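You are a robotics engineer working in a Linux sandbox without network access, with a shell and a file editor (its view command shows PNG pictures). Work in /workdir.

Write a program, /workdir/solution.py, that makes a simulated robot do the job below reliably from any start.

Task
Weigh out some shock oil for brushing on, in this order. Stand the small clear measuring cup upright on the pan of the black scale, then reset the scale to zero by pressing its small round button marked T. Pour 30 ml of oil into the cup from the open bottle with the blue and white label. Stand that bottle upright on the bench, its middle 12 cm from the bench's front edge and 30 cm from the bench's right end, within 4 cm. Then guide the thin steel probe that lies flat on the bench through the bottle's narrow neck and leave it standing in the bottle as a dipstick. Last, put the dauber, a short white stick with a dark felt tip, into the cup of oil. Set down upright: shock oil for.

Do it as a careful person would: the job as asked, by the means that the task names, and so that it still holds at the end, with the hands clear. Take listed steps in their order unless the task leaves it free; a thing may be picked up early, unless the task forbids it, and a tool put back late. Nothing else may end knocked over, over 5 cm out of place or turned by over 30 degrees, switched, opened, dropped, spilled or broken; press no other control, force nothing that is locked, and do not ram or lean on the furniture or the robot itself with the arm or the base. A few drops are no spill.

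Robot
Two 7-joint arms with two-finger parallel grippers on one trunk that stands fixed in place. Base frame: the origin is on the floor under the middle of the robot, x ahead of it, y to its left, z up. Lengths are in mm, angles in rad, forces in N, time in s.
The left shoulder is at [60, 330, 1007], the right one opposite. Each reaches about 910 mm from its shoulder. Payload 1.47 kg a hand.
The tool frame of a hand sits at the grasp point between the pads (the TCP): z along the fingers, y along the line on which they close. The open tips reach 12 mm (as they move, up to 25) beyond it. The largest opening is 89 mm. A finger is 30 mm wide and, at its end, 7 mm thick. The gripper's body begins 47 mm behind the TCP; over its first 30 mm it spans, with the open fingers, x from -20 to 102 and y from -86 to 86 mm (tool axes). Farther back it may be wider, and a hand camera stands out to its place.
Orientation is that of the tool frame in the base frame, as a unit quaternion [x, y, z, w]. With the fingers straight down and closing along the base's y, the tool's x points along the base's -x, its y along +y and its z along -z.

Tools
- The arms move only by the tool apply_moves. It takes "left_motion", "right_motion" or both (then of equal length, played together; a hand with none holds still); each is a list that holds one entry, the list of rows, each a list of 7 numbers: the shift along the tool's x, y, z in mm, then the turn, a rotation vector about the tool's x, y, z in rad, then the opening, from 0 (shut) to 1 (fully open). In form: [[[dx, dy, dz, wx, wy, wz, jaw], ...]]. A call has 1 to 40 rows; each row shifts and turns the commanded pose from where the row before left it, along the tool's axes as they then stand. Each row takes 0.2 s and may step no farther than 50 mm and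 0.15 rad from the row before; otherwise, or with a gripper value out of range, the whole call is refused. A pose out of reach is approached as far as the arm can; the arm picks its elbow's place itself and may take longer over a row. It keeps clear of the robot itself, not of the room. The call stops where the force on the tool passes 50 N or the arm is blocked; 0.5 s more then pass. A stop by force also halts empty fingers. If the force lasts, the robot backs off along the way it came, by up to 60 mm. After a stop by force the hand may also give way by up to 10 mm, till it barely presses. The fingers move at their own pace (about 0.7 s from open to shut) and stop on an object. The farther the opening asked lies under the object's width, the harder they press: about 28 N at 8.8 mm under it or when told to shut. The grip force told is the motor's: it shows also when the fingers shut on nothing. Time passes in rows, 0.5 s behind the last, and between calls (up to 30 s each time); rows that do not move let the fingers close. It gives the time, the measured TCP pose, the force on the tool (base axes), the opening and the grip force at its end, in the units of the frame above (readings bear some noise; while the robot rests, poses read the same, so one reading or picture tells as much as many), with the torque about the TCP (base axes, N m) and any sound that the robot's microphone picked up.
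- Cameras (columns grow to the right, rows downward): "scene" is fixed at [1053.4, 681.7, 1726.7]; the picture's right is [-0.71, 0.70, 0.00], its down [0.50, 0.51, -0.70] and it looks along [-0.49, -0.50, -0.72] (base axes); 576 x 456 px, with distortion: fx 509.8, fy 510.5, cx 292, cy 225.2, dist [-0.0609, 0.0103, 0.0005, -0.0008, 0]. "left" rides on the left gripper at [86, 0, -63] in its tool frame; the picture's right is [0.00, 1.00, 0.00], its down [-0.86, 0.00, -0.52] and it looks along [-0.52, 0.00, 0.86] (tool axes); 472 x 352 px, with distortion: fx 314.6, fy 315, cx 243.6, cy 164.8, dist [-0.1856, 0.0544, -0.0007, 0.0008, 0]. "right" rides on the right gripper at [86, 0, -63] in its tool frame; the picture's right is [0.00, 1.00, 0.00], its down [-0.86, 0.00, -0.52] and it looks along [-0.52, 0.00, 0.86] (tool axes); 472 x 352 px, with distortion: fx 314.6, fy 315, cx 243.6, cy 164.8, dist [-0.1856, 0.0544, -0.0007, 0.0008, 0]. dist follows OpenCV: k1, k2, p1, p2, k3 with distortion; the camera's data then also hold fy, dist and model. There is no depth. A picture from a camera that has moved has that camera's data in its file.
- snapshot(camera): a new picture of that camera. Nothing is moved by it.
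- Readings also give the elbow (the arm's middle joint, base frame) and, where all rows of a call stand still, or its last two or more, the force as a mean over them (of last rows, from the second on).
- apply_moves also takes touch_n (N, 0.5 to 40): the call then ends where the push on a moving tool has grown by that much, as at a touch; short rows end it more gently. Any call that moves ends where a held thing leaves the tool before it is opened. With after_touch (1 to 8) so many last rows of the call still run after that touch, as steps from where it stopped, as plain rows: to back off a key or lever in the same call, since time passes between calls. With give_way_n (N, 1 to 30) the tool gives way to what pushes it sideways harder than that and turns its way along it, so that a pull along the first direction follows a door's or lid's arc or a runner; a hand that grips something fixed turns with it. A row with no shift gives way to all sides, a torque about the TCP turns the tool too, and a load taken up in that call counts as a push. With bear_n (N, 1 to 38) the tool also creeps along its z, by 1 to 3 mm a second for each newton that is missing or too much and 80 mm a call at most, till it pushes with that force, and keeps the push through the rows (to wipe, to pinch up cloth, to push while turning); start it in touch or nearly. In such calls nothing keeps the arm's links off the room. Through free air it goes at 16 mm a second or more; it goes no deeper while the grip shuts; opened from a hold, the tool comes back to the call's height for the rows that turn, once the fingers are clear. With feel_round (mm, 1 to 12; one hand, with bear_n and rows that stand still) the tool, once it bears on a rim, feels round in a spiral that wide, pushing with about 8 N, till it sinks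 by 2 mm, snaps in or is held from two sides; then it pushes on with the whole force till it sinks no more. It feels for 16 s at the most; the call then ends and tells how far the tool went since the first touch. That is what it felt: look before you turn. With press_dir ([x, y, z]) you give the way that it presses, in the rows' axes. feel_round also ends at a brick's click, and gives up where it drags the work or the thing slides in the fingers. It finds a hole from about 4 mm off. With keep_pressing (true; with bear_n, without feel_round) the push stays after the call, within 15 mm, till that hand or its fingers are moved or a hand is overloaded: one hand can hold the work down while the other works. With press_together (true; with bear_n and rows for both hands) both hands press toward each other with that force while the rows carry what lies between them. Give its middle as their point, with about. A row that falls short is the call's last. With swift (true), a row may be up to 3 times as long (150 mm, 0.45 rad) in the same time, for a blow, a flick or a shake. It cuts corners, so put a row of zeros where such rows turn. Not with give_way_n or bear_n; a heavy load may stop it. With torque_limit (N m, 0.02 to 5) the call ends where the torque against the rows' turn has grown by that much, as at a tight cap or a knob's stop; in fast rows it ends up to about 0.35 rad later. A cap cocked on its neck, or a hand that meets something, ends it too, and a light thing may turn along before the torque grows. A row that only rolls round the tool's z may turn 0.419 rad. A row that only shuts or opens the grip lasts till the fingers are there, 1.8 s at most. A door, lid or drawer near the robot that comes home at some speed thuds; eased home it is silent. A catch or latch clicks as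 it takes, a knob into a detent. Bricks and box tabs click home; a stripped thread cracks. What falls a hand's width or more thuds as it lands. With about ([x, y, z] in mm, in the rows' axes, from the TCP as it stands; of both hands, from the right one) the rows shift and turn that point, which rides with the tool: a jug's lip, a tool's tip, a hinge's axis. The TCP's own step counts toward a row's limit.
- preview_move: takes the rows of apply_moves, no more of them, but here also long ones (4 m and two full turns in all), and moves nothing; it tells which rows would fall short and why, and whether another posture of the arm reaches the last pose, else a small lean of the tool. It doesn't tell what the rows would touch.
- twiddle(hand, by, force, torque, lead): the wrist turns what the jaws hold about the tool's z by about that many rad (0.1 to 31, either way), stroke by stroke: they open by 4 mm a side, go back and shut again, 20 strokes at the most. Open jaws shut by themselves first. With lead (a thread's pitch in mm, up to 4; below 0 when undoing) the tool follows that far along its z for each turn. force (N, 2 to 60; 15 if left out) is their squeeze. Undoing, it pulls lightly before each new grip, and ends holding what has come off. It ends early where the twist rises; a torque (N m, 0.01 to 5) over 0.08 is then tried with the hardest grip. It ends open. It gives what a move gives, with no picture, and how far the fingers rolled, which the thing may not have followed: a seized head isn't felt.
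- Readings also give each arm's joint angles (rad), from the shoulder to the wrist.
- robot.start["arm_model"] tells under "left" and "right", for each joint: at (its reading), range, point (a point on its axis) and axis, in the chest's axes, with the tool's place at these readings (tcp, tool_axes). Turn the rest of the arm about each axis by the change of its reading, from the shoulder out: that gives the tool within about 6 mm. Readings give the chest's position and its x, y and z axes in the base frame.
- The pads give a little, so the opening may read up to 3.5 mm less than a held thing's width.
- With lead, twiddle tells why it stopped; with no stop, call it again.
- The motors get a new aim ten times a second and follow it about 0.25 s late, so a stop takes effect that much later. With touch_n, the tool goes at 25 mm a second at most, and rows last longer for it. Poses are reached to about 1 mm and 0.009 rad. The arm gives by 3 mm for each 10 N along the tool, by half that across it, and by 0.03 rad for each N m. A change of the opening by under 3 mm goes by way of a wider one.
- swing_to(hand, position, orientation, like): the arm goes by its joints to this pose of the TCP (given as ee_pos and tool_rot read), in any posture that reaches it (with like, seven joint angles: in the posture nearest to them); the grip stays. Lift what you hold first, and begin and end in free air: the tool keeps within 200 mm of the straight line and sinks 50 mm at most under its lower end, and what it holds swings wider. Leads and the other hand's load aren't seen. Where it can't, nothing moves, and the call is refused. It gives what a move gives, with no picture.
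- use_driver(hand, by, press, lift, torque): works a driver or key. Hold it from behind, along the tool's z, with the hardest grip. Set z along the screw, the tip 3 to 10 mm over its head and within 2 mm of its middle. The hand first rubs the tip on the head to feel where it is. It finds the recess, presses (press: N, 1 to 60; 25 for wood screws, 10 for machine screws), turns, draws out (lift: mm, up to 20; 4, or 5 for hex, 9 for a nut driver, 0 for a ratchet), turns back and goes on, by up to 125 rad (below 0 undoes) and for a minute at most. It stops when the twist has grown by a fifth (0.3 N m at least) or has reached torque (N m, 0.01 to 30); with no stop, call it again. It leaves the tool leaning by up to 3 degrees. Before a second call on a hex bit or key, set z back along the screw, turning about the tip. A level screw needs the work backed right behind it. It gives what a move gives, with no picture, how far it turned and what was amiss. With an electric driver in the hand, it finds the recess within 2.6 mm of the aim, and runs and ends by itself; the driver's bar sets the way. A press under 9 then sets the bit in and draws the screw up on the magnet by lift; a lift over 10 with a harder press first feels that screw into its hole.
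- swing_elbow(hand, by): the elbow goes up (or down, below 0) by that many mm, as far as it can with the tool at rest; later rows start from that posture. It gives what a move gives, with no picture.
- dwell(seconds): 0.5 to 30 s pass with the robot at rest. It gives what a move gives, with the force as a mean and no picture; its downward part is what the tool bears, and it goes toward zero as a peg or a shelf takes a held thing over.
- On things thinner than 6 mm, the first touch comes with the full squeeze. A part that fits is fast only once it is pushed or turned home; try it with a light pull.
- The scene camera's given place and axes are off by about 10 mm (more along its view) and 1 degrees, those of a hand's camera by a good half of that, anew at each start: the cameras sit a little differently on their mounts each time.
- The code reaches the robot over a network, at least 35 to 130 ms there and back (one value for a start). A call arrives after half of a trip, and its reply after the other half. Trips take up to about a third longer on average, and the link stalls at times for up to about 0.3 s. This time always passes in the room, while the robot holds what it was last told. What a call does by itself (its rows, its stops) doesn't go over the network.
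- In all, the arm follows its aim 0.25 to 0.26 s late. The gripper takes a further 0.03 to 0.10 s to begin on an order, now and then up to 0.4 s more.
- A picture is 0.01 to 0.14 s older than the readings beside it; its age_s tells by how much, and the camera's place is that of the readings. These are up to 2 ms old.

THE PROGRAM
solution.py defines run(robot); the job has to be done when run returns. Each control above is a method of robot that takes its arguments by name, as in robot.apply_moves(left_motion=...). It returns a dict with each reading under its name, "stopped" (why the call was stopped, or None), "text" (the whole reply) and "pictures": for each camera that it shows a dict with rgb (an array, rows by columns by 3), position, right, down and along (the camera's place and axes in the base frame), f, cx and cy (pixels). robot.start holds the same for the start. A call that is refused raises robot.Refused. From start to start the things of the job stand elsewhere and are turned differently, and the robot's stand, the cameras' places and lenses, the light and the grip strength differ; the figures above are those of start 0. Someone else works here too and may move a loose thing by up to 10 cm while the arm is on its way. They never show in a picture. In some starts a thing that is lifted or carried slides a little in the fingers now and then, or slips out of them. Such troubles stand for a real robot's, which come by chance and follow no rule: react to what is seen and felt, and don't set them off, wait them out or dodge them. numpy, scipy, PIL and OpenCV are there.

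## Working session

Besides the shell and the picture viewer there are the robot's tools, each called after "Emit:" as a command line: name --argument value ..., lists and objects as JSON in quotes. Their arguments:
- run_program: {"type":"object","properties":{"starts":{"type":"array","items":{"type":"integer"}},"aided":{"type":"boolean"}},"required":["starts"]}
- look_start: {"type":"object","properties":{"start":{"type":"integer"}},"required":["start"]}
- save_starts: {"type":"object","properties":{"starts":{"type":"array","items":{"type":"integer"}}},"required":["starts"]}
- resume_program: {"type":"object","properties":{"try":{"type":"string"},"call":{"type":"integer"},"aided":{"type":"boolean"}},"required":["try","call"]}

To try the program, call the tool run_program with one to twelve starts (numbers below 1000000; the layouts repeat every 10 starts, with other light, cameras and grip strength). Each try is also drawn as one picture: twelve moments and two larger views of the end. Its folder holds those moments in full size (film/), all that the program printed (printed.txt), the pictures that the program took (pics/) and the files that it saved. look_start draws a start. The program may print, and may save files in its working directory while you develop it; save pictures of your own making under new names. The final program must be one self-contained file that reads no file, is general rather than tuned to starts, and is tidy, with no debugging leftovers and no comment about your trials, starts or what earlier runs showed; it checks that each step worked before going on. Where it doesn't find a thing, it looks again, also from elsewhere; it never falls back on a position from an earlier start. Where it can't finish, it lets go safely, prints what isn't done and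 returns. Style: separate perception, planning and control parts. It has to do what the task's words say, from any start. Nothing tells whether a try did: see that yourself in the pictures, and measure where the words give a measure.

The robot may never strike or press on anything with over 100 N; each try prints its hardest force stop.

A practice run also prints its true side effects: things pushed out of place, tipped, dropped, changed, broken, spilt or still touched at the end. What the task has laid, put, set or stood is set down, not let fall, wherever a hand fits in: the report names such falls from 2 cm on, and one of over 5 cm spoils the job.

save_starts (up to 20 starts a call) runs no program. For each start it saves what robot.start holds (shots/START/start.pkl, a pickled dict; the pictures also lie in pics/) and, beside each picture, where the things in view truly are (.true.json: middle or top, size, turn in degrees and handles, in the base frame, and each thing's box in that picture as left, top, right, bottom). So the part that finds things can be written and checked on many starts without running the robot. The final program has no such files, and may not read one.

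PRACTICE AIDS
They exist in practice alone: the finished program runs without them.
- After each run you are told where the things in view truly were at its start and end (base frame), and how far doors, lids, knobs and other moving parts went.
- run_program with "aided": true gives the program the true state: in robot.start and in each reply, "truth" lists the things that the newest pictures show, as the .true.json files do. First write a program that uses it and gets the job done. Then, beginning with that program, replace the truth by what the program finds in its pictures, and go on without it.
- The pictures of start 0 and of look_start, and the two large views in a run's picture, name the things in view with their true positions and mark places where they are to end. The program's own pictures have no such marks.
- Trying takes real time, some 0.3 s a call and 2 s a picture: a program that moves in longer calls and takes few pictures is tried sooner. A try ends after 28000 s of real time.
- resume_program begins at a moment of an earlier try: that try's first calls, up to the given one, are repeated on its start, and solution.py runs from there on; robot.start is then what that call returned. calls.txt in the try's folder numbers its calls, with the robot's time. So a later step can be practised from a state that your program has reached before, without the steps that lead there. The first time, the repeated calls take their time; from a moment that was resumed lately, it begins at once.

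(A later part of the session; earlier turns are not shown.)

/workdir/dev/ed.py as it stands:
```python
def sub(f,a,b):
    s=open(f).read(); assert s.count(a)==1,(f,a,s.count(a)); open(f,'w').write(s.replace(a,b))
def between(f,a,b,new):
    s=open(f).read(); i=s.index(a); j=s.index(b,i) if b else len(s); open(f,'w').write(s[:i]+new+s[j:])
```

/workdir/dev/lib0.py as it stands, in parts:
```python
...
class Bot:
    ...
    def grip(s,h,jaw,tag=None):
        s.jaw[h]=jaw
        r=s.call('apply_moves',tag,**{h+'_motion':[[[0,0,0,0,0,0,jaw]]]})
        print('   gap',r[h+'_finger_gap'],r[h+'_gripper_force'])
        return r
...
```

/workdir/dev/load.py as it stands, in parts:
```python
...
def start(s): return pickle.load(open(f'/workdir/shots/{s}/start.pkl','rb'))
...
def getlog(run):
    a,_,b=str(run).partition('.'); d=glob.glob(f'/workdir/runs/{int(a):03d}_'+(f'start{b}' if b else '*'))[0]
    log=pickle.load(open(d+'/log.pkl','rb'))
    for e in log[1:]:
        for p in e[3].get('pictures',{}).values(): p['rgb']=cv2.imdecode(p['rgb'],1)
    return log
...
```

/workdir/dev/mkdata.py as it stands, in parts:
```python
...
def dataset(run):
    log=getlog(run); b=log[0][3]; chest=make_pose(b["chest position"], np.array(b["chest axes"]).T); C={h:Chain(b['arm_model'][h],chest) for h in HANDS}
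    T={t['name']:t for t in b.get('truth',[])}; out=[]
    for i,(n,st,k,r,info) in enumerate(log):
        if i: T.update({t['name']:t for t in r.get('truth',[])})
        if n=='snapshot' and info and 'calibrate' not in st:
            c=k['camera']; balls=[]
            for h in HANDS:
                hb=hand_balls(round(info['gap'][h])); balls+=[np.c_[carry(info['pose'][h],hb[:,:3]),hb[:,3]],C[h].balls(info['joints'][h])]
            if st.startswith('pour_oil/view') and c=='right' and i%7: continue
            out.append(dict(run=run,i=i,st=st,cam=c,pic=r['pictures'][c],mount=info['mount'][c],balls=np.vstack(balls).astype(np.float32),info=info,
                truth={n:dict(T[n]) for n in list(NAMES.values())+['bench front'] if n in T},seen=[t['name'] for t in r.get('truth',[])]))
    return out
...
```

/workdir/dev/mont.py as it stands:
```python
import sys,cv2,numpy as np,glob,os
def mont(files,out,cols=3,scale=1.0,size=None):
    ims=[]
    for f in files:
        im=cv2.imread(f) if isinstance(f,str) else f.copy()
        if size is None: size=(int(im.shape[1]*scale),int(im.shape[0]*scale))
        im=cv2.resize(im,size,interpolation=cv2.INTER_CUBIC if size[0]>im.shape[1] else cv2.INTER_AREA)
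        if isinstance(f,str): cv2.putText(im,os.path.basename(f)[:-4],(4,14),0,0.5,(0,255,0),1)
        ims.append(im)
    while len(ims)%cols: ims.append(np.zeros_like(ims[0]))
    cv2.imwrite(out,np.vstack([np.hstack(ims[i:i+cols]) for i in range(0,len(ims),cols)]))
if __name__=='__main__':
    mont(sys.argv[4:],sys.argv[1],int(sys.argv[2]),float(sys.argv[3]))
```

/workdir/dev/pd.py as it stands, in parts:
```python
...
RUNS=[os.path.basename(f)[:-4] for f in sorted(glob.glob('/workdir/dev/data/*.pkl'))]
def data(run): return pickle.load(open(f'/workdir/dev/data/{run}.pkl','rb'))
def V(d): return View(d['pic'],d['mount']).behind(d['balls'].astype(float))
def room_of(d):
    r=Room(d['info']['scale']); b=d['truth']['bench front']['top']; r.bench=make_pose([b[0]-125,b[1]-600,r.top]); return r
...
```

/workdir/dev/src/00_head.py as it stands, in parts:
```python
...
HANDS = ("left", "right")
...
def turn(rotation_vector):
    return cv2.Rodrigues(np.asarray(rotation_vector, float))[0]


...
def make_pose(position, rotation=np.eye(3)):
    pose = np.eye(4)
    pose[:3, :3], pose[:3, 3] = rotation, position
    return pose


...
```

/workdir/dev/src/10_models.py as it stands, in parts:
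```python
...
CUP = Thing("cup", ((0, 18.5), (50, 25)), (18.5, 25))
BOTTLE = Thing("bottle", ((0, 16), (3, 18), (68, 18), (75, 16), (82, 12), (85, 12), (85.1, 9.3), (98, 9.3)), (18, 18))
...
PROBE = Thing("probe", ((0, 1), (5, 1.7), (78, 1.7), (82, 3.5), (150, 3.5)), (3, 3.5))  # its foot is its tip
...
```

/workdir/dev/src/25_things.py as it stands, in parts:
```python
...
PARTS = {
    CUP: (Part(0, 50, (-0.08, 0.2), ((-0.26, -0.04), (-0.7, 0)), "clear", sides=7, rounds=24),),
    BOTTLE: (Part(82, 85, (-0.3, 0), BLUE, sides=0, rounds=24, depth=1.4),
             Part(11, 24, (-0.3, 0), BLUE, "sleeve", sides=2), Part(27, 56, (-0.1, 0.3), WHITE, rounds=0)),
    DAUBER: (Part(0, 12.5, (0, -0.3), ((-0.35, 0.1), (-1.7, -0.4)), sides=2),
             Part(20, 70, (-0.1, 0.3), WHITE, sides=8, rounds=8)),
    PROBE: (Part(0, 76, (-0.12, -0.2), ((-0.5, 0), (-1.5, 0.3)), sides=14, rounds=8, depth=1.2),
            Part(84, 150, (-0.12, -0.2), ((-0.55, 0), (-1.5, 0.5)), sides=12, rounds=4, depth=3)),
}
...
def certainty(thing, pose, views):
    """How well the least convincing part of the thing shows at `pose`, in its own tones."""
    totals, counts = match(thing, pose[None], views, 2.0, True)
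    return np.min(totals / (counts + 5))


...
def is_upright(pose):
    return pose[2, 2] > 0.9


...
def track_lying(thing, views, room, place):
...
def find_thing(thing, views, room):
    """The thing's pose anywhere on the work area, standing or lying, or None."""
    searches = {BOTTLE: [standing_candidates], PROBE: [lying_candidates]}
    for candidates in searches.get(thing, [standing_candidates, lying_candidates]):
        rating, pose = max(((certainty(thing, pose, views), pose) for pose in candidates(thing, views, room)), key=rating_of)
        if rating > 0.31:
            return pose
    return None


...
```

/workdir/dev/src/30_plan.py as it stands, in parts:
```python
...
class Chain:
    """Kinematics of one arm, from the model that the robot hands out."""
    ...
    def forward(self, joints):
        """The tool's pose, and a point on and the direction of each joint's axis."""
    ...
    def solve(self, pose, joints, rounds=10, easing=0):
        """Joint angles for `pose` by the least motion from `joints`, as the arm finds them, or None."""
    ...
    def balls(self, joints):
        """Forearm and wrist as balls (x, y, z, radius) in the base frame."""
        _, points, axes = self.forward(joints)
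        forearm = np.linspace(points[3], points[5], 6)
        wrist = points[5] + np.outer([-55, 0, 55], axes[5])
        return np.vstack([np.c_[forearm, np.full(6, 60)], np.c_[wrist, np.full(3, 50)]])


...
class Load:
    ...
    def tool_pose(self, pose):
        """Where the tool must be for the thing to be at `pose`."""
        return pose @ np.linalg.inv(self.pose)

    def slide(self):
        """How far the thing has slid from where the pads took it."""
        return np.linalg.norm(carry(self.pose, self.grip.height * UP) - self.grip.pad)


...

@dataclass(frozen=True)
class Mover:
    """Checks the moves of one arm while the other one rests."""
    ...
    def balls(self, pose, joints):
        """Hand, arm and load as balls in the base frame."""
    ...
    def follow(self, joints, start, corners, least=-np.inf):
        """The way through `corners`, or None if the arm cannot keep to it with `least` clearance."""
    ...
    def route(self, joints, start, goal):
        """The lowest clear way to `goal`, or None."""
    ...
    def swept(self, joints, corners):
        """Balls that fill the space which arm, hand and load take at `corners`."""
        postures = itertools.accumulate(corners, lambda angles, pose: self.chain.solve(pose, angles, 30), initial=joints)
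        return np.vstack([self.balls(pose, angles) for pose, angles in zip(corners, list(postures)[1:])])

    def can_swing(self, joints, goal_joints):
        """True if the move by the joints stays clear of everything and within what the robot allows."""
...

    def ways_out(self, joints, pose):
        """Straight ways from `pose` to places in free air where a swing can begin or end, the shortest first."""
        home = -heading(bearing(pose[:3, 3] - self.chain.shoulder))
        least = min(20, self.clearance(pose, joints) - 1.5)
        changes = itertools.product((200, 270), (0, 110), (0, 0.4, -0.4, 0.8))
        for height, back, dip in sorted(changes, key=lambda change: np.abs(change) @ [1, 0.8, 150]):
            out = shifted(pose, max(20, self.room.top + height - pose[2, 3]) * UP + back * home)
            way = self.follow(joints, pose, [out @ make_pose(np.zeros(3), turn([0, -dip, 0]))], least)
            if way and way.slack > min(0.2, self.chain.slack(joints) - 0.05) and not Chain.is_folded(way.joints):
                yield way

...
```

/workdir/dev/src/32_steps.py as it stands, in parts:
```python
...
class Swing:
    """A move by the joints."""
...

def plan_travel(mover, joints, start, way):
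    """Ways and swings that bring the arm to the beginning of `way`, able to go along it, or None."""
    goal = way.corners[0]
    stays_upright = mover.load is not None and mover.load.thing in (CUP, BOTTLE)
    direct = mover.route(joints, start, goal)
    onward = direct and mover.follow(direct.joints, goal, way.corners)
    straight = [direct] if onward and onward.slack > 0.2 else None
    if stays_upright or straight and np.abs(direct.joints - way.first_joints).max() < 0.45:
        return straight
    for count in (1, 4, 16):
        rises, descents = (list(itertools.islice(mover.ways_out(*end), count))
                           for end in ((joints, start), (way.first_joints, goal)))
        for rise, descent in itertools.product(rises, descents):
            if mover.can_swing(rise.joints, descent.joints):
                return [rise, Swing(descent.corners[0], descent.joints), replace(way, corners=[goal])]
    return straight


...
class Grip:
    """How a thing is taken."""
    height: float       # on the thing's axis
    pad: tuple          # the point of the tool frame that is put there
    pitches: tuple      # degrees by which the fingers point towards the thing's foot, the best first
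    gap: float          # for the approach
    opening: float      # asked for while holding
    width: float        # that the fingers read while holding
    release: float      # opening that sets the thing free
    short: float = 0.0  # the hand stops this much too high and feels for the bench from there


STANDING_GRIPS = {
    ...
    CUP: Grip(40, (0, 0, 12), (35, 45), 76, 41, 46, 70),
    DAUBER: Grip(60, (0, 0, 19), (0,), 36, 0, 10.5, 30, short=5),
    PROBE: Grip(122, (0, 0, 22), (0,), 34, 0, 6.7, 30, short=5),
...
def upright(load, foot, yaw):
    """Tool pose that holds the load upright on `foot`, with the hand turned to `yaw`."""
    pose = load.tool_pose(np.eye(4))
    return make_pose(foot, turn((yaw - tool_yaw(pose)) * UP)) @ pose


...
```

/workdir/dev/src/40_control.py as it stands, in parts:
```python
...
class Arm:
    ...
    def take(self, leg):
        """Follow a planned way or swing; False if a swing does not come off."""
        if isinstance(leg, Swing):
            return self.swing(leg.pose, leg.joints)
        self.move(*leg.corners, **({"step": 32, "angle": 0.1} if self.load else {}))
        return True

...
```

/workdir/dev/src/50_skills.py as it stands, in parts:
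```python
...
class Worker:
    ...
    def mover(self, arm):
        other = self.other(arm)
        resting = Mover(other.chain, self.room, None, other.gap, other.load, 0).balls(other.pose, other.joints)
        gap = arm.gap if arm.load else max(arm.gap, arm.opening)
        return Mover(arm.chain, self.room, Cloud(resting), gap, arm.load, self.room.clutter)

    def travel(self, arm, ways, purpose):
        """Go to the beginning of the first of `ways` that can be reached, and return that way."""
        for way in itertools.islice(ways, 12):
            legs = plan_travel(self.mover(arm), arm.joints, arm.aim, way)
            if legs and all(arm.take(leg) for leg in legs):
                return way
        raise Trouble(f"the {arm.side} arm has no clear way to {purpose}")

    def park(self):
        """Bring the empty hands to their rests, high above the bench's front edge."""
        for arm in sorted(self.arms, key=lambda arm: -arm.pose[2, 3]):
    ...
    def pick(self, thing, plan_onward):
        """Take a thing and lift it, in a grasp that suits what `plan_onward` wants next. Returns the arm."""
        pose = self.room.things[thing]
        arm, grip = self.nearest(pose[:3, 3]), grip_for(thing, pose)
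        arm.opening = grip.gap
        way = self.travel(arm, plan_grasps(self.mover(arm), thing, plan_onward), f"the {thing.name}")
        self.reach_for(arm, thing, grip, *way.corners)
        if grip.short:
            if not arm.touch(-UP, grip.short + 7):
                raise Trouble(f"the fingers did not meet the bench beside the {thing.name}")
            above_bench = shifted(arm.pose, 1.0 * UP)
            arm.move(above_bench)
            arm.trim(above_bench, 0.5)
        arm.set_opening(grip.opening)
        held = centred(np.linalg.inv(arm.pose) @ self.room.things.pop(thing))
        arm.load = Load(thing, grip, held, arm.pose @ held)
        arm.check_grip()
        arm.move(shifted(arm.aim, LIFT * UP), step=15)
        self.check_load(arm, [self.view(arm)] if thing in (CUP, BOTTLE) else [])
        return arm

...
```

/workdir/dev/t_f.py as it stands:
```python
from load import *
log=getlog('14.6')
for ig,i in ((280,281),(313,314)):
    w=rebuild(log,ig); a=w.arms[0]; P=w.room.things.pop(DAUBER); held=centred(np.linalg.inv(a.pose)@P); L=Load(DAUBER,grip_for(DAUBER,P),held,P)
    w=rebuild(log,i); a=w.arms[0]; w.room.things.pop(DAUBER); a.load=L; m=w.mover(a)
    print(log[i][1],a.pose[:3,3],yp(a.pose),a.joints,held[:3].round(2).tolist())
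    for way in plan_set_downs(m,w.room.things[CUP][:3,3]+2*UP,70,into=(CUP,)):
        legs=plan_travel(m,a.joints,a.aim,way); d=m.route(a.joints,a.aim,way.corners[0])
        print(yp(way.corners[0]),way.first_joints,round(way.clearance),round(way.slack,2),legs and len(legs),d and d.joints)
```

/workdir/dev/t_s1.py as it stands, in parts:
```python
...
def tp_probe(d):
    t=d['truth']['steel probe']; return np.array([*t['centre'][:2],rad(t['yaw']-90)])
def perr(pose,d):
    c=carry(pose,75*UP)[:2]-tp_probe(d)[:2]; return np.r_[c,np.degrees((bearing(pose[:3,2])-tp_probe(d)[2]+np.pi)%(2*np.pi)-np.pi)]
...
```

```bash
cd /workdir/dev; cat > t_sw2.py <<'E'
from load import *
rows=[]
for run in ['11.2','11.6','12.16','12.8','12.3','12.4','12.5','12.7','14.3','14.6','14.9']:
    log=getlog(run); b=log[0][3]; chest=make_pose(b["chest position"], np.array(b["chest axes"]).T); C={h:Chain(b['arm_model'][h],chest) for h in HANDS}
    last=b
    for i,(n,st,k,r,info) in enumerate(log):
        if n=='swing_to':
            h=k['hand']; j0=np.array(last[h+'_joint angles']); like=np.array(k['like']); j1=np.array(r[h+'_joint angles'])
            j=j0; ok=True
            for q in np.linspace(j0,like,int(np.abs(like-j0).max()/0.06)+2):
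                p=j; j=C[h].solve(C[h].forward(q)[0],j)
                if j is None or np.abs(j-p).max()>0.4: ok=False; break
            rows.append((run,i,h[0],st[:22],j0,like,j1,np.abs(j-like).max() if ok else -1))
        if n!='snapshot' and i: last=r
pickle.dump(rows,open('swings.pkl','wb'))
print(len(rows),'dev>0.3:',sum(np.abs(r[6]-r[5]).max()>0.3 for r in rows))
print(np.sort([r[7] for r in rows]))
for r in rows:
    if np.abs(r[6]-r[5]).max()>0.3: print(*r)
import collections; print(collections.Counter((r[3],r[2]) for r in rows))
E
python3 t_sw2.py
```

```text
239 dev>0.3: 1
[-1.   -1.   -1.   -1.    0.    0.02  0.02  0.02  0.02  0.04  0.04  0.05  0.06  0.07  0.07  0.07  0.08  0.11  0.11  0.11  0.12  0.12  0.12  0.13  0.13  0.13  0.14  0.14  0.14  0.15  0.15  0.15  0.16
  0.17  0.18  0.2   0.21  0.23  0.23  0.23  0.24  0.25  0.25  0.25  0.26  0.26  0.27  0.27  0.27  0.27  0.27  0.28  0.28  0.28  0.3   0.3   0.3   0.31  0.31  0.31  0.31  0.32  0.32  0.32  0.33  0.34
  0.34  0.34  0.36  0.37  0.38  0.38  0.39  0.39  0.4   0.4   0.42  0.42  0.42  0.42  0.43  0.43  0.43  0.43  0.43  0.44  0.44  0.44  0.44  0.44  0.44  0.45  0.46  0.46  0.46  0.47  0.47  0.48  0.48
  0.48  0.49  0.49  0.49  0.49  0.5   0.51  0.51  0.52  0.53  0.55  0.55  0.56  0.56  0.57  0.57  0.57  0.57  0.57  0.57  0.57  0.58  0.58  0.6   0.6   0.61  0.61  0.62  0.62  0.62  0.62  0.62  0.62
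  0.62  0.62  0.63  0.64  0.64  0.65  0.65  0.66  0.69  0.7   0.71  0.72  0.72  0.73  0.73  0.74  0.75  0.78  0.78  0.78  0.78  0.79  0.79  0.79  0.8   0.8   0.83  0.83  0.83  0.83  0.85  0.85  0.85
  0.88  0.91  0.91  0.91  0.92  0.93  0.93  0.94  0.94  0.95  0.95  0.99  0.99  1.03  1.03  1.03  1.04  1.04  1.05  1.05  1.05  1.05  1.05  1.06  1.06  1.06  1.1   1.1   1.1   1.12  1.13  1.13  1.14
  1.14  1.14  1.14  1.14  1.2   1.21  1.23  1.26  1.26  1.26  1.27  1.28  1.29  1.3   1.32  1.32  1.34  1.35  1.38  1.42  1.44  1.5   1.51  1.52  1.56  1.58  2.3   2.32  2.33  2.33  2.33  2.35  2.38
  2.38  2.38  2.38  2.4   2.41  2.42  2.54  3.02]
14.6 316 l put_dauber_in_cup/brin [ 0.32  0.36  0.1   1.31 -0.12  1.5  -1.32] [ 0.67  0.58 -0.01  1.7   0.66 -0.82 -0.48] [ 1.53  1.08 -1.47  1.5   3.03  0.14 -1.96] 0.11549284724645864
Counter({('find_scale/calibrate/l', 'l'): 26, ('find_scale/calibrate/l', 'r'): 22, ('find_scale/park/travel', 'r'): 20, ('stand_probe_in_bottle/', 'r'): 15, ('park/travel/swing', 'r'): 14, ('stand_cup_on_pan/park/', 'r'): 10, ('survey/look/travel/<ge', 'l'): 8, ('pour_oil/park/travel/<', 'r'): 8, ('recover/survey/look/tr', 'r'): 8, ('stand_probe_in_bottle/', 'l'): 7, ('put_dauber_in_cup/look', 'r'): 7, ('reset_scale/look/trave', 'r'): 6, ('recover/survey/look/tr', 'l'): 6, ('survey/look/travel/<ge', 'r'): 6, ('survey/look/travel/swi', 'r'): 6, ('survey/park/travel/swi', 'r'): 6, ('stand_cup_on_pan/pick/', 'l'): 5, ('put_dauber_in_cup/pick', 'l'): 5, ('survey/look/travel/swi', 'l'): 5, ('park/travel/swing', 'l'): 5, ('stand_bottle/park/trav', 'l'): 4, ('recover/park/travel/<g', 'r'): 4, ('recover/park/travel/<g', 'l'): 4, ('survey/park/travel/swi', 'l'): 4, ('clear_hands/park/trave', 'r'): 3, ('pour_oil/look/travel/<', 'r'): 3, ('stand_cup_on_pan/look_',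 'r'): 3, ('reset_scale/look_at_sc', 'r'): 3, ('pour_oil/look_at_scale', 'r'): 3, ('find_scale/park/travel', 'l'): 2, ('put_dauber_in_cup/brin', 'l'): 2, ('pour_oil/pick/travel/s', 'l'): 2, ('put_dauber_in_cup/park', 'r'): 2, ('survey/search/look_at_', 'r'): 2, ('stand_cup_on_pan/pick/', 'r'): 1, ('reset_scale/travel/<ge', 'r'): 1, ('pour_oil/pick/travel/<', 'l'): 1})
```

```bash
cd /workdir/dev; cat > t_sw3.py <<'E'
from load import *
rows=pickle.load(open('swings.pkl','rb'))
f=lambda j:-j[5]*np.cos(j[6])
R=sorted(rows,key=lambda r:-max(f(r[4]),f(r[5])))
for r in R[:9]: print(r[0],r[2],r[3],round(f(r[4]),2),round(f(r[5]),2),r[4],r[5],round(np.abs(r[6]-r[5]).max(),2))
print(sorted([round(min(r[4][5],r[5][5]),2) for r in rows])[:30])
b=start(6); chest=make_pose(b["chest position"], np.array(b["chest axes"]).T); C=Chain(b['arm_model']['left'],chest)
for j0,like in (([1.53,1.08,-1.47,1.5,3.03,0.14,-1.96],[0.67,0.58,0,1.7,0.66,-0.82,-0.48]),([0.65,0.72,-0.01,0.7,2.48,-0.71,-2.41],[0.4,0.36,0,1.31,-0.08,1.49,-1.35])):
    j=j0=np.array(j0); like=np.array(like); P=[]
    for q in np.linspace(j0,like,60): P.append(C.forward(q)[0][:3,3]); j=C.solve(C.forward(q)[0],j)
    print(j,like,np.array(P)[::10].round().tolist())
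E
python3 t_sw3.py
```

```text
11.6 r stand_probe_in_bottle/ -0.95 1.43 [-0.13 -0.82 -0.05  2.43  0.07  0.97 -0.19] [-0.17  0.33  0.23  1.36 -0.08  1.46 -2.94] 0.02
11.2 r stand_probe_in_bottle/ -0.95 1.37 [-0.12 -0.82 -0.04  2.43  0.07  0.97 -0.18] [-0.21  0.14  0.25  1.61 -0.03  1.4  -2.96] 0.06
11.6 r find_scale/park/travel 1.36 -0.95 [ 0.72 -0.19  0.07  1.4   0.01  1.94 -2.35] [-0.13 -0.82 -0.04  2.43  0.07  0.97 -0.19] 0.01
11.2 r find_scale/park/travel 1.3 -0.99 [ 0.99 -0.35 -0.32  1.8  -0.11  1.67 -2.46] [-0.13 -0.81 -0.04  2.38  0.07  1.   -0.19] 0.02
11.2 r clear_hands/park/trave 1.01 -0.95 [-0.1  -0.01 -0.02  2.66 -1.   -1.1   0.41] [-0.13 -0.82 -0.04  2.44  0.07  0.96 -0.19] 0.01
11.2 r pour_oil/park/travel/< 0.95 -0.95 [ 0.14  0.07  0.03  2.57 -0.79 -1.01  0.35] [-0.13 -0.82 -0.04  2.44  0.07  0.96 -0.19] 0.01
11.2 r stand_probe_in_bottle/ 0.91 -0.95 [-0.58  0.64  0.3   1.51  1.27  1.72 -2.13] [-0.13 -0.82 -0.04  2.44  0.07  0.96 -0.19] 0.01
12.16 r recover/park/travel/<g 0.9 -0.95 [-0.17  0.04  0.21  1.84 -0.09  0.92 -2.92] [-0.13 -0.82 -0.04  2.44  0.07  0.96 -0.19] 0.0
12.16 r stand_probe_in_bottle/ -0.94 0.9 [-0.15 -0.82 -0.03  2.44  0.09  0.96 -0.21] [-0.19  0.04  0.23  1.84 -0.09  0.92 -2.92] 0.07
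[np.float64(-1.4), np.float64(-1.1), np.float64(-1.04), np.float64(-1.01), np.float64(-0.98), np.float64(-0.98), np.float64(-0.98), np.float64(-0.98), np.float64(-0.95), np.float64(-0.95), np.float64(-0.95), np.float64(-0.95), np.float64(-0.95), np.float64(-0.94), np.float64(-0.93), np.float64(-0.91), np.float64(-0.91), np.float64(-0.87), np.float64(-0.87), np.float64(-0.87), np.float64(-0.87), np.float64(-0.87), np.float64(-0.87), np.float64(-0.87), np.float64(-0.84), np.float64(-0.84), np.float64(-0.84), np.float64(-0.84), np.float64(-0.84), np.float64(-0.83)]
[ 1.55  1.11 -1.48  1.51  3.    0.14 -1.89] [ 0.67  0.58  0.    1.7   0.66 -0.82 -0.48] [[717.0, -1.0, 1129.0], [732.0, 82.0, 1029.0], [729.0, 134.0, 975.0], [730.0, 148.0, 961.0], [737.0, 123.0, 985.0], [737.0, 64.0, 1043.0]]
[ 0.54  0.36 -0.18  1.31 -0.02  1.49 -1.39] [ 0.4   0.36  0.    1.31 -0.08  1.49 -1.35] [[718.0, 4.0, 1172.0], [769.0, 7.0, 1274.0], [768.0, -36.0, 1333.0], [735.0, -87.0, 1313.0], [690.0, -88.0, 1222.0], [642.0, -8.0, 1115.0]]
```

```bash
cd /workdir/dev; python3 - <<'E'
from ed import *
f='src/30_plan.py'
sub(f,'''    def ways_out(self''','''    def glide(self, rise, descent):
        """The tool's way in a swing between the ends of two ways, as straight moves, or None."""
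        count = int(np.abs(descent.joints - rise.joints).max() / 0.15) + 2
        corners = [self.chain.forward(joints)[0] for joints in np.linspace(rise.joints, descent.joints, count)[1:-1]]
        return self.follow(rise.joints, rise.corners[-1], corners + descent.corners, least=30)

    def ways_out(self''')
sub(f,'''        postures = itertools.accumulate(corners, lambda angles, pose: self.chain.solve(pose, angles, 30), initial=joints)
        return np.vstack([self.balls(pose, angles) for pose, angles in zip(corners, list(postures)[1:])])
''','''        balls = []
        for pose in corners:
            posture = self.chain.solve(pose, joints, rounds=30)
            joints = joints if posture is None else posture
            balls.append(self.balls(pose, joints))
        return np.vstack(balls)
''')
f='src/32_steps.py'
between(f,'def plan_travel(','@dataclass(frozen=True)\nclass Look','''def plan_travel(mover, joints, start, way, may_swing=True):
    """Ways and swings that bring the arm to the beginning of `way`, able to go along it, or None."""
    goal = way.corners[0]

    def leads_on(approach):
        onward = approach and mover.follow(approach.joints, approach.corners[-1], way.corners)
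        return onward and onward.slack > 0.2

    def detours(*counts):
        for count in counts:
            yield from itertools.product(itertools.islice(mover.ways_out(joints, start), count),
                                         itertools.islice(mover.ways_out(way.first_joints, goal), count))

    direct = mover.route(joints, start, goal)
    straight = [direct] if leads_on(direct) else None
    if mover.load and mover.load.stays_upright() or straight and np.abs(direct.joints - way.first_joints).max() < 0.45:
        return straight
    for rise, descent in detours(1, 4, 16) if may_swing else ():
        if mover.can_swing(rise.joints, descent.joints):
            return [rise, Swing(descent.corners[0], descent.joints), replace(way, corners=[goal])]
    for rise, descent in () if straight else detours(3):
        if leads_on(glide := mover.glide(rise, descent)):
            return [rise, glide, replace(way, corners=[goal])]
    return straight


''')
sub(f,'''    short: float = 0.0  # the hand stops this much too high and feels for the bench from there
''','''    short: float = 0.0  # the hand stops this much too high and feels for the bench from there
    lean: float = 0.0   # the thing is set down leaning away from the hand, which keeps the wrist high
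''')
sub(f,'DAUBER: Grip(60, (0, 0, 19), (0,), 36, 0, 10.5, 30, short=5),','DAUBER: Grip(60, (-9, 0, 19), (0,), 36, 0, 10.5, 30, short=5, lean=0.24),')
sub(f,'''    pose = load.tool_pose(np.eye(4))
''','''    pose = load.tool_pose(np.eye(4))
    pose = make_pose(np.zeros(3), turn(-load.grip.lean * pose[:3, 1])) @ pose
''')
sub('src/30_plan.py','''    def slide(self)''','''    def stays_upright(self):
        return self.thing in (CUP, BOTTLE) and is_upright(self.origin)

    def slide(self)''')
f='src/50_skills.py'
sub(f,'''        for way in itertools.islice(ways, 12):
            legs = plan_travel(self.mover(arm), arm.joints, arm.aim, way)
            if legs and all(arm.take(leg) for leg in legs):
                return way
''','''        for way in itertools.islice(ways, 12):
            for may_swing in (True, False):
                legs = plan_travel(self.mover(arm), arm.joints, arm.aim, way, may_swing)
                if legs is None:
                    break
                if all(arm.take(leg) for leg in legs):
                    return way
''')
sub('src/25_things.py','''        rating, pose = max(((certainty(thing, pose, views), pose) for pose in candidates(thing, views, room)), key=rating_of)
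''','''        rated = [(certainty(thing, pose, views), pose) for pose in candidates(thing, views, room)]
        rating, pose = max(rated, key=rating_of)
''')
sub('mkdata.py',"st.startswith('pour_oil/view') and c=='right' and i%7","'tilt_bottle/view' in st and i%7")
E
python3 t_f.py; python3 mkdata.py 14.3 14.6 14.9; cat > t_pr.py <<'E'
from t_s1 import *
DD=[(V(d),room_of(d),d) for run in RUNS for d in data(run) if 'stand_probe' in d['st'] and 'reach_for' in d['st']]
A,B=PARTS[PROBE]
for name,parts in dict(now=(A,B),r12=(A,replace(B,rounds=12)),h148=(A,replace(B,high=148,rounds=12)),h147=(A,replace(B,high=147,low=82,rounds=12))).items():
    PARTS[PROBE]=parts; E=np.array([perr(track_lying(PROBE,[v],room,tp_probe(d)+[3,-2,0.02])[1],d) for v,room,d in DD])
    print(name,[ (E[k::3].mean(0).round(1).tolist(),E[k::3].std(0).round(1).tolist()) for k in (0,1,2)])
E
python3 t_pr.py
```

```text
put_dauber_in_cup/pick/move [594.4 125.1 932.4] (-101, 85) [ 0.61  0.4  -0.25  1.63  0.01  1.15 -1.39] [[-0.0, 0.0, 1.0, -58.8], [0.0, 1.0, 0.0, -0.0], [-1.0, 0.0, -0.0, 20.44]]
(-86, 14) [-0.02  0.86  0.34  1.15  1.21  1.13 -1.91] 28 1.0 1 [ 0.09  0.84  0.14  1.15  1.35  1.21 -1.93]
(-71, 14) [-0.09  0.69  0.48  1.46  1.4   0.77 -2.04] 27 1.0 1 [ 0.16  0.64  0.11  1.46  1.59  0.92 -2.05]
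(-26, 14) [ 0.46  0.63  0.    1.83 -0.   -0.65  0.  ] 27 1.0 3 [ 0.87  0.56 -0.48  1.57  2.93  0.27 -2.69]
(-41, 14) [ 0.21  0.69  0.06  1.69 -0.75 -0.66  0.47] 12 1.0 3 [ 0.35  0.5   0.1   1.61  2.36  0.38 -2.51]
(-11, 14) [ 0.7   0.69 -0.06  1.69  0.75 -0.66 -0.47] 27 1.0 3 [ 0.39  0.74  0.39  1.62  0.79 -0.79 -0.78]
(4, 14) [ 1.48  1.19 -1.3   1.74  0.37 -0.11  0.83] 27 1.0 1 [ 1.49  1.24 -1.28  1.69  0.75 -0.08  0.49]
(19, 14) [ 1.01  0.69 -0.48  1.46 -1.4   0.77  2.04] 27 1.0 3 [ 1.49  1.26 -1.39  1.57 -0.05  0.31  1.36]
(34, 14) [ 0.94  0.86 -0.34  1.15 -1.21  1.13  1.9 ] 27 1.0 3 [ 1.28  1.09 -1.04  1.2  -0.56  0.86  1.7 ]
put_dauber_in_cup/pick/move [594.2 126.  931.5] (-100, 85) [ 0.32  0.39  0.09  1.64 -0.13  1.14 -1.29] [[-0.0, 0.0, 1.0, -60.4], [0.0, 1.0, -0.0, 0.0], [-1.0, 0.0, -0.0, 20.73]]
(-86, 14) [-0.02  0.86  0.34  1.15  1.21  1.13 -1.9 ] 29 1.0 1 [-0.09  0.88  0.47  1.15  1.11  1.08 -1.88]
(-71, 14) [-0.08  0.69  0.48  1.46  1.4   0.77 -2.04] 28 1.0 1 [-0.09  0.69  0.49  1.46  1.39  0.76 -2.04]
(-26, 14) [ 0.46  0.62  0.    1.83 -0.   -0.64  0.  ] 28 1.0 3 [-0.26  1.12  1.33  1.72  0.51 -0.84 -1.4 ]
(-41, 14) [ 0.21  0.69  0.06  1.68 -0.75 -0.66  0.47] 14 1.0 3 [ 0.04  0.56  0.5   1.56  2.4   0.26 -2.73]
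(-11, 14) [ 0.7   0.69 -0.06  1.68  0.75 -0.66 -0.47] 28 1.0 1 [ 0.69  0.69 -0.04  1.68  0.75 -0.67 -0.49]
(-56, 14) [-0.57  1.19  1.3   1.74 -0.36 -0.11 -0.84] 5 1.0 3 [-0.06  0.59  0.53  1.59  1.77  0.48 -2.26]
(4, 14) [ 1.48  1.19 -1.3   1.74  0.36 -0.11  0.84] 28 1.0 1 [ 1.48  1.18 -1.31  1.75  0.22 -0.11  0.96]
(19, 14) [ 1.    0.69 -0.48  1.46 -1.4   0.77  2.04] 28 1.0 1 [ 1.2   0.78 -0.79  1.47 -1.19  0.62  1.99]
(34, 14) [ 0.93  0.86 -0.34  1.15 -1.21  1.13  1.9 ] 28 1.0 1 [ 1.    0.88 -0.45  1.15 -1.12  1.09  1.88]
14.3 40
14.6 50
14.9 41
now [([-2.2, -0.1, 0.2], [1.3, 0.9, 0.1]), ([-2.6, 0.0, 0.1], [1.4, 1.2, 0.1]), ([2.0, 0.0, -0.1], [2.4, 1.2, 0.2])]
r12 [([-0.6, -0.1, 0.3], [1.4, 1.0, 0.2]), ([-0.4, -0.1, 0.2], [1.5, 1.1, 0.1]), ([1.5, 0.1, 0.1], [2.2, 1.1, 0.2])]
h148 [([-1.8, -0.1, 0.2], [1.1, 0.9, 0.2]), ([-2.1, -0.0, 0.1], [1.5, 1.1, 0.1]), ([0.6, 0.1, 0.1], [1.7, 1.1, 0.2])]
h147 [([-2.6, -0.1, 0.2], [1.3, 1.0, 0.1]), ([-2.6, -0.0, 0.1], [1.4, 1.1, 0.1]), ([-0.4, 0.1, 0.1], [1.4, 1.1, 0.2])]
```

```bash
cd /workdir/dev; sed -i 's/Part(84, 150, (-0.12, -0.2), ((-0.55, 0), (-1.5, 0.5)), sides=12, rounds=4, depth=3)/Part(84, 148, (-0.12, -0.2), ((-0.55, 0), (-1.5, 0.5)), sides=12, rounds=12, depth=3)/' src/25_things.py; cat src/*.py dbg.py > ../solution.py
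```

```text
(no output)
```

Emit:
run_program --starts '[6,10,11,12,13,14,15,17]' --aided true

```text
start 6: the program ran to its end; ended at 465 s after 270 calls; force stops 0; side effects: none; picture: runs/015_start6/film.png
truly, at the start (base frame, mm): measuring cup middle [690.0, 164.0, 885.0], turned 130.0 degrees; kitchen scale pan top [738.0, 0.0, 878.0], turned -90.0 degrees; kitchen scale tare button middle [634.0, -55.0, 879.0], slid to -0.0 (shut 0.0, open 2.0); shock oil bottle middle [810.0, 238.0, 909.0], turned -121.0 degrees; bench front top [705.0, 100.0, 860.0], turned -90.0 degrees; steel probe middle [675.0, -320.0, 863.0], turned -90.0 degrees; shock oil top [810.0, 238.0, 864.0], turned -121.0 degrees; felt dauber middle [693.0, 438.0, 895.0], turned -104.0 degrees
truly, at the end (base frame, mm): measuring cup middle [738.0, 0.0, 903.0], turned 119.0 degrees; kitchen scale pan top [738.0, 0.0, 878.0], turned -90.0 degrees; kitchen scale tare button middle [634.0, -55.0, 879.0], slid to -0.0 (shut 0.0, open 2.0); shock oil bottle middle [697.0, -198.0, 909.0], turned -154.0 degrees; bench front top [705.0, 100.0, 860.0], turned -90.0 degrees; steel probe middle [694.0, -198.0, 938.0], turned -169.0 degrees; shock oil top [697.0, -198.0, 864.0], turned -154.0 degrees; felt dauber middle [736.0, 0.0, 917.0], turned -132.0 degrees
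truly, parts that move: kitchen scale tare button slides from 0 (shut) to 2 (open) mm: -0 at the start, -0 to 1.4 on the way, -0 at the end; steering wheel of the transmitter turns from 0 (shut) to 35 (open) degrees: -0 at the start, -0 to -0 on the way, -0 at the end; transmitter switch slides from 0 (shut) to 8 (open) mm: 0 at the start, 0 to 0 on the way, 0 at the end; battery hatch turns from 0 (shut) to 150 (open) degrees: -0 at the start, -0 to -0 on the way, -0 at the end; throttle trigger slides from 0 (shut) to 12 (open) mm: -0 at the start, -0 to -0 on the way, -0 at the end
Done, with 29 g of oil in the cup.
t 465 calls 271

start 10: the program ran to its end; ended at 476 s after 275 calls; force stops 0; side effects: none; picture: runs/015_start10/film.png
truly, at the start (base frame, mm): measuring cup middle [692.0, 233.0, 885.0], turned 98.0 degrees; kitchen scale pan top [638.0, 0.0, 878.0], turned -90.0 degrees; kitchen scale tare button middle [534.0, -55.0, 879.0], slid to -0.0 (shut 0.0, open 2.0); shock oil bottle middle [581.0, 236.0, 909.0], turned -122.0 degrees; bench front top [605.0, 100.0, 860.0], turned -90.0 degrees; steel probe middle [575.0, -320.0, 863.0], turned -90.0 degrees; shock oil top [581.0, 236.0, 864.0], turned -122.0 degrees; felt dauber middle [492.0, 402.0, 895.0], turned -155.0 degrees
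truly, at the end (base frame, mm): measuring cup middle [639.0, 1.0, 903.0], turned 93.0 degrees; kitchen scale pan top [638.0, 0.0, 878.0], turned -90.0 degrees; kitchen scale tare button middle [534.0, -55.0, 879.0], slid to -0.0 (shut 0.0, open 2.0); shock oil bottle middle [593.0, -193.0, 909.0], turned -171.0 degrees; bench front top [605.0, 100.0, 860.0], turned -90.0 degrees; steel probe middle [594.0, -190.0, 938.0], turned -163.0 degrees; shock oil top [593.0, -193.0, 864.0], turned -171.0 degrees; felt dauber middle [639.0, -1.0, 917.0], turned 166.0 degrees; pinion gear middle [747.0, 389.0, 865.0], turned -40.0 degrees; pinion gear middle [763.0, 428.0, 865.0], turned -90.0 degrees; oil bottle cap middle [770.0, 330.0, 867.0], turned -90.0 degrees; steering wheel of the transmitter middle [811.0, -218.0, 1016.0], turned to -0.0 degrees (shut 0.0, open 35.0); sponge middle [770.0, -253.0, 876.0]; pinion gear middle [786.0, 378.0, 865.0], turned 10.0 degrees
truly, parts that move: kitchen scale tare button slides from 0 (shut) to 2 (open) mm: -0 at the start, -0 to 1.4 on the way, -0 at the end; steering wheel of the transmitter turns from 0 (shut) to 35 (open) degrees: -0 at the start, -0 to -0 on the way, -0 at the end; transmitter switch slides from 0 (shut) to 8 (open) mm: 0 at the start, 0 to 0 on the way, 0 at the end; battery hatch turns from 0 (shut) to 150 (open) degrees: -0 at the start, -0 to -0 on the way, -0 at the end; throttle trigger slides from 0 (shut) to 12 (open) mm: -0 at the start, -0 to -0 on the way, -0 at the end
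Done, with 28 g of oil in the cup.
t 476 calls 276

start 11: the program ran to its end; ended at 574 s after 417 calls; force stops 0; side effects: none; picture: runs/015_start11/film.png
truly, at the start (base frame, mm): measuring cup middle [724.0, 264.0, 885.0], turned 153.0 degrees; kitchen scale pan top [688.0, 50.0, 878.0], turned -90.0 degrees; kitchen scale tare button middle [584.0, -5.0, 879.0], slid to -0.0 (shut 0.0, open 2.0); shock oil bottle middle [646.0, 298.0, 909.0], turned 146.0 degrees; bench front top [655.0, 150.0, 860.0], turned -90.0 degrees; steel probe middle [625.0, -270.0, 863.0], turned -90.0 degrees; shock oil top [646.0, 298.0, 864.0], turned 146.0 degrees; felt dauber middle [603.0, 405.0, 895.0], turned 143.0 degrees; kitchen scale middle [670.0, 50.0, 869.0], turned -90.0 degrees; steering wheel of the transmitter middle [861.0, -168.0, 1016.0], turned to -0.0 degrees (shut 0.0, open 35.0); transmitter switch middle [872.0, -111.0, 1000.0], slid to 0.0 (shut 0.0, open 8.0)
truly, at the end (base frame, mm): measuring cup middle [689.0, 50.0, 903.0], turned 120.0 degrees; kitchen scale pan top [688.0, 50.0, 878.0], turned -90.0 degrees; kitchen scale tare button middle [584.0, -5.0, 879.0], slid to -0.0 (shut 0.0, open 2.0); shock oil bottle middle [645.0, -148.0, 909.0], turned 96.0 degrees; bench front top [655.0, 150.0, 860.0], turned -90.0 degrees; steel probe middle [645.0, -145.0, 938.0], turned -173.0 degrees; shock oil top [645.0, -148.0, 864.0], turned 96.0 degrees; felt dauber middle [687.0, 50.0, 917.0], turned 111.0 degrees
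truly, parts that move: kitchen scale tare button slides from 0 (shut) to 2 (open) mm: -0 at the start, -0 to 1.4 on the way, -0 at the end; steering wheel of the transmitter turns from 0 (shut) to 35 (open) degrees: -0 at the start, -0 to -0 on the way, -0 at the end; transmitter switch slides from 0 (shut) to 8 (open) mm: 0 at the start, 0 to 0 on the way, 0 at the end; throttle trigger slides from 0 (shut) to 12 (open) mm: -0 at the start, -0 to -0 on the way, -0 at the end; battery hatch turns from 0 (shut) to 150 (open) degrees: -0 at the start, -0 to -0 on the way, -0 at the end
  [77] refused swing_to it found no way there; nothing moved
  [346] slide bottle 5
Done, with 28 g of oil in the cup.
t 574 calls 417

start 12: the program ran to its end; ended at 1155 s after 577 calls; force stops 0; side effects: shock oil tipped; spilled 29 ml or g; something was spilt; picture: runs/015_start12/film.png
truly, at the start (base frame, mm): measuring cup middle [662.0, 175.0, 885.0], turned 145.0 degrees; kitchen scale pan top [688.0, 0.0, 878.0], turned -90.0 degrees; kitchen scale tare button middle [584.0, -55.0, 879.0], slid to -0.0 (shut 0.0, open 2.0); shock oil bottle middle [783.0, 186.0, 909.0], turned 147.0 degrees; bench front top [655.0, 100.0, 860.0], turned -90.0 degrees; steel probe middle [626.0, -320.0, 863.0], turned -90.0 degrees; shock oil top [783.0, 186.0, 864.0], turned 147.0 degrees; felt dauber middle [724.0, 343.0, 895.0], turned -67.0 degrees
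truly, at the end (base frame, mm): measuring cup middle [687.0, 2.0, 903.0], turned 131.0 degrees; kitchen scale pan top [688.0, 0.0, 878.0], turned -90.0 degrees; kitchen scale tare button middle [584.0, -55.0, 879.0], slid to -0.0 (shut 0.0, open 2.0); shock oil bottle middle [601.0, 219.0, 878.0], turned 109.0 degrees; bench front top [655.0, 100.0, 860.0], turned -90.0 degrees; steel probe middle [626.0, -320.0, 863.0], turned -90.0 degrees; shock oil top [644.0, 234.0, 878.0], turned 109.0 degrees; felt dauber middle [724.0, 343.0, 895.0], turned -67.0 degrees
truly, parts that move: kitchen scale tare button slides from 0 (shut) to 2 (open) mm: -0 at the start, -0 to 1.4 on the way, -0 at the end; steering wheel of the transmitter turns from 0 (shut) to 35 (open) degrees: -0 at the start, -0 to -0 on the way, -0 at the end; transmitter switch slides from 0 (shut) to 8 (open) mm: 0 at the start, 0 to 0 on the way, 0 at the end; battery hatch turns from 0 (shut) to 150 (open) degrees: -0 at the start, -0 to -0 on the way, -0 at the end; throttle trigger slides from 0 (shut) to 12 (open) mm: -0 at the start, -0 to -0 on the way, -0 at the end
  [49] refused swing_to it found no way there; nothing moved
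  [103] pour_oil/bring/travel/move: Mishap: the left arm stopped: stopped in row 9 (left hand): the held thing left the tool; the commanded pose is now the measured one.
  [119] miss bottle
  [139] miss bottle
  [155] miss bottle
  [160] survey/park/travel/move: Mishap: the bottle was not found.
  [171] miss bottle
  [176] refused swing_to it found no way there; nothing moved
  [190] miss bottle
  [206] miss bottle
  [211] survey/park/travel/move: Mishap: the bottle was not found.
  [222] miss bottle
  [242] miss bottle
  [258] miss bottle
  [263] survey/park/travel/move: Mishap: the bottle was not found.
  [274] miss bottle
  [294] miss bottle
  [310] miss bottle
  [315] survey/park/travel/move: Mishap: the bottle was not found.
  [326] miss bottle
  [346] miss bottle
  [362] miss bottle
  [367] survey/park/travel/move: Mishap: the bottle was not found.
  [378] miss bottle
  [398] miss bottle
  [414] miss bottle
  [419] survey/park/travel/move: Mishap: the bottle was not found.
  [427] refused swing_to it found no way there; nothing moved
  [429] miss bottle
  [449] miss bottle
  [465] miss bottle
  [470] survey/park/travel/move: Mishap: the bottle was not found.
  [481] miss bottle
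  [501] miss bottle
  [517] miss bottle
  [522] survey/park/travel/move: Mishap: the bottle was not found.
  [533] miss bottle
  [553] miss bottle
  [569] miss bottle
  [574] survey/park/travel/move: Mishap: the bottle was not found.
Not done: pour oil, stand bottle, stand probe in bottle, put dauber in cup.
t 1155 calls 575

start 13: the program ran to its end; ended at 496 s after 287 calls; force stops 0; side effects: none; picture: runs/015_start13/film.png
truly, at the start (base frame, mm): measuring cup middle [730.0, 225.0, 885.0], turned -107.0 degrees; kitchen scale pan top [638.0, 0.0, 878.0], turned -90.0 degrees; kitchen scale tare button middle [534.0, -55.0, 879.0], slid to -0.0 (shut 0.0, open 2.0); shock oil bottle middle [632.0, 245.0, 909.0], turned 54.0 degrees; bench front top [605.0, 100.0, 860.0], turned -90.0 degrees; steel probe middle [575.0, -320.0, 863.0], turned -90.0 degrees; shock oil top [632.0, 245.0, 864.0], turned 54.0 degrees; felt dauber middle [536.0, 281.0, 895.0], turned -118.0 degrees; kitchen scale middle [620.0, 0.0, 869.0], turned -90.0 degrees
truly, at the end (base frame, mm): measuring cup middle [637.0, 1.0, 903.0], turned -98.0 degrees; kitchen scale pan top [638.0, 0.0, 878.0], turned -90.0 degrees; kitchen scale tare button middle [534.0, -55.0, 879.0], slid to -0.0 (shut 0.0, open 2.0); shock oil bottle middle [596.0, -199.0, 909.0], turned 108.0 degrees; bench front top [605.0, 100.0, 860.0], turned -90.0 degrees; steel probe middle [599.0, -201.0, 938.0], turned -180.0 degrees; shock oil top [596.0, -199.0, 864.0], turned 108.0 degrees; felt dauber middle [635.0, 0.0, 917.0], turned -141.0 degrees; oil bottle cap middle [770.0, 330.0, 867.0], turned -90.0 degrees; steering wheel of the transmitter middle [811.0,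 -218.0, 1016.0], turned to -0.0 degrees (shut 0.0, open 35.0); sponge middle [770.0, -253.0, 876.0]; pinion gear middle [786.0, 378.0, 865.0], turned 10.0 degrees
truly, parts that move: kitchen scale tare button slides from 0 (shut) to 2 (open) mm: -0 at the start, -0 to 1.4 on the way, -0 at the end; steering wheel of the transmitter turns from 0 (shut) to 35 (open) degrees: -0 at the start, -0 to -0 on the way, -0 at the end; transmitter switch slides from 0 (shut) to 8 (open) mm: 0 at the start, 0 to 0 on the way, 0 at the end; battery hatch turns from 0 (shut) to 150 (open) degrees: -0 at the start, -0 to -0 on the way, -0 at the end; throttle trigger slides from 0 (shut) to 12 (open) mm: -0 at the start, -0 to -0 on the way, -0 at the end
Done, with 28 g of oil in the cup.
t 496 calls 288

start 14: the program ran to its end; ended at 492 s after 282 calls; force stops 0; side effects: none; picture: runs/015_start14/film.png
truly, at the start (base frame, mm): measuring cup middle [603.0, 223.0, 885.0], turned 36.0 degrees; kitchen scale pan top [688.0, 50.0, 878.0], turned -90.0 degrees; kitchen scale tare button middle [584.0, -5.0, 879.0], slid to -0.0 (shut 0.0, open 2.0); shock oil bottle middle [677.0, 269.0, 909.0], turned 146.0 degrees; bench front top [655.0, 150.0, 860.0], turned -90.0 degrees; steel probe middle [625.0, -270.0, 863.0], turned -90.0 degrees; shock oil top [677.0, 269.0, 864.0], turned 146.0 degrees; felt dauber middle [568.0, 552.0, 895.0], turned -104.0 degrees; kitchen scale middle [670.0, 50.0, 869.0], turned -90.0 degrees; steering wheel of the transmitter middle [861.0, -168.0, 1016.0], turned to -0.0 degrees (shut 0.0, open 35.0); transmitter switch middle [872.0, -111.0, 1000.0], slid to 0.0 (shut 0.0, open 8.0)
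truly, at the end (base frame, mm): measuring cup middle [688.0, 50.0, 903.0], turned 25.0 degrees; kitchen scale pan top [688.0, 50.0, 878.0], turned -90.0 degrees; kitchen scale tare button middle [584.0, -5.0, 879.0], slid to -0.0 (shut 0.0, open 2.0); shock oil bottle middle [644.0, -149.0, 909.0], turned 112.0 degrees; bench front top [655.0, 150.0, 860.0], turned -90.0 degrees; steel probe middle [641.0, -150.0, 938.0], turned 178.0 degrees; shock oil top [644.0, -149.0, 864.0], turned 112.0 degrees; felt dauber middle [686.0, 47.0, 917.0], turned -153.0 degrees
truly, parts that move: kitchen scale tare button slides from 0 (shut) to 2 (open) mm: -0 at the start, -0 to 1.5 on the way, -0 at the end; steering wheel of the transmitter turns from 0 (shut) to 35 (open) degrees: -0 at the start, -0 to -0 on the way, -0 at the end; transmitter switch slides from 0 (shut) to 8 (open) mm: 0 at the start, 0 to 0 on the way, 0 at the end; battery hatch turns from 0 (shut) to 150 (open) degrees: -0 at the start, -0 to -0 on the way, -0 at the end; throttle trigger slides from 0 (shut) to 12 (open) mm: -0 at the start, -0 to -0 on the way, -0 at the end
  [54] refused swing_to it found no way there; nothing moved
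Done, with 28 g of oil in the cup.
t 492 calls 282

start 15: the program ran to its end; ended at 488 s after 282 calls; force stops 0; side effects: none; picture: runs/015_start15/film.png
truly, at the start (base frame, mm): measuring cup middle [683.0, 247.0, 885.0], turned -110.0 degrees; kitchen scale pan top [688.0, 50.0, 878.0], turned -90.0 degrees; kitchen scale tare button middle [584.0, -5.0, 879.0], slid to -0.0 (shut 0.0, open 2.0); shock oil bottle middle [783.0, 237.0, 909.0], turned 174.0 degrees; bench front top [655.0, 150.0, 860.0], turned -90.0 degrees; steel probe middle [626.0, -270.0, 863.0], turned -90.0 degrees; shock oil top [783.0, 237.0, 864.0], turned 174.0 degrees; felt dauber middle [690.0, 442.0, 895.0], turned 14.0 degrees
truly, at the end (base frame, mm): measuring cup middle [688.0, 50.0, 903.0], turned -126.0 degrees; kitchen scale pan top [688.0, 50.0, 878.0], turned -90.0 degrees; kitchen scale tare button middle [584.0, -5.0, 879.0], slid to -0.0 (shut 0.0, open 2.0); shock oil bottle middle [647.0, -147.0, 909.0], turned 142.0 degrees; bench front top [655.0, 150.0, 860.0], turned -90.0 degrees; steel probe middle [646.0, -145.0, 938.0], turned -167.0 degrees; shock oil top [647.0, -147.0, 864.0], turned 142.0 degrees; felt dauber middle [686.0, 50.0, 917.0], turned -20.0 degrees
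truly, parts that move: kitchen scale tare button slides from 0 (shut) to 2 (open) mm: -0 at the start, -0 to 1.4 on the way, -0 at the end; steering wheel of the transmitter turns from 0 (shut) to 35 (open) degrees: -0 at the start, -0 to -0 on the way, -0 at the end; transmitter switch slides from 0 (shut) to 8 (open) mm: 0 at the start, 0 to 0 on the way, 0 at the end; battery hatch turns from 0 (shut) to 150 (open) degrees: -0 at the start, -0 to -0 on the way, -0 at the end; throttle trigger slides from 0 (shut) to 12 (open) mm: -0 at the start, -0 to -0 on the way, -0 at the end
Done, with 29 g of oil in the cup.
t 488 calls 283

start 17: the program ran to its end; ended at 470 s after 281 calls; force stops 0; side effects: none; picture: runs/015_start17/film.png
truly, at the start (base frame, mm): measuring cup middle [766.0, 222.0, 885.0], turned -15.0 degrees; kitchen scale pan top [688.0, 0.0, 878.0], turned -90.0 degrees; kitchen scale tare button middle [584.0, -55.0, 879.0], slid to -0.0 (shut 0.0, open 2.0); shock oil bottle middle [696.0, 201.0, 909.0], turned -87.0 degrees; bench front top [655.0, 100.0, 860.0], turned -90.0 degrees; steel probe middle [625.0, -320.0, 863.0], turned -90.0 degrees; shock oil top [696.0, 201.0, 864.0], turned -87.0 degrees; felt dauber middle [622.0, 128.0, 895.0], turned -117.0 degrees
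truly, at the end (base frame, mm): measuring cup middle [687.0, 0.0, 903.0], turned -34.0 degrees; kitchen scale pan top [688.0, 0.0, 878.0], turned -90.0 degrees; kitchen scale tare button middle [584.0, -55.0, 879.0], slid to -0.0 (shut 0.0, open 2.0); shock oil bottle middle [645.0, -198.0, 909.0], turned -88.0 degrees; bench front top [655.0, 100.0, 860.0], turned -90.0 degrees; steel probe middle [644.0, -201.0, 938.0], turned 180.0 degrees; shock oil top [645.0, -198.0, 864.0], turned -88.0 degrees; felt dauber middle [685.0, -2.0, 917.0], turned -126.0 degrees
truly, parts that move: kitchen scale tare button slides from 0 (shut) to 2 (open) mm: -0 at the start, -0 to 1.4 on the way, -0 at the end; steering wheel of the transmitter turns from 0 (shut) to 35 (open) degrees: -0 at the start, -0 to -0 on the way, -0 at the end; transmitter switch slides from 0 (shut) to 8 (open) mm: 0 at the start, 0 to 0 on the way, 0 at the end; battery hatch turns from 0 (shut) to 150 (open) degrees: -0 at the start, -0 to -0 on the way, -0 at the end; throttle trigger slides from 0 (shut) to 12 (open) mm: -0 at the start, -0 to -0 on the way, -0 at the end
Done, with 29 g of oil in the cup.
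t 470 calls 282
```

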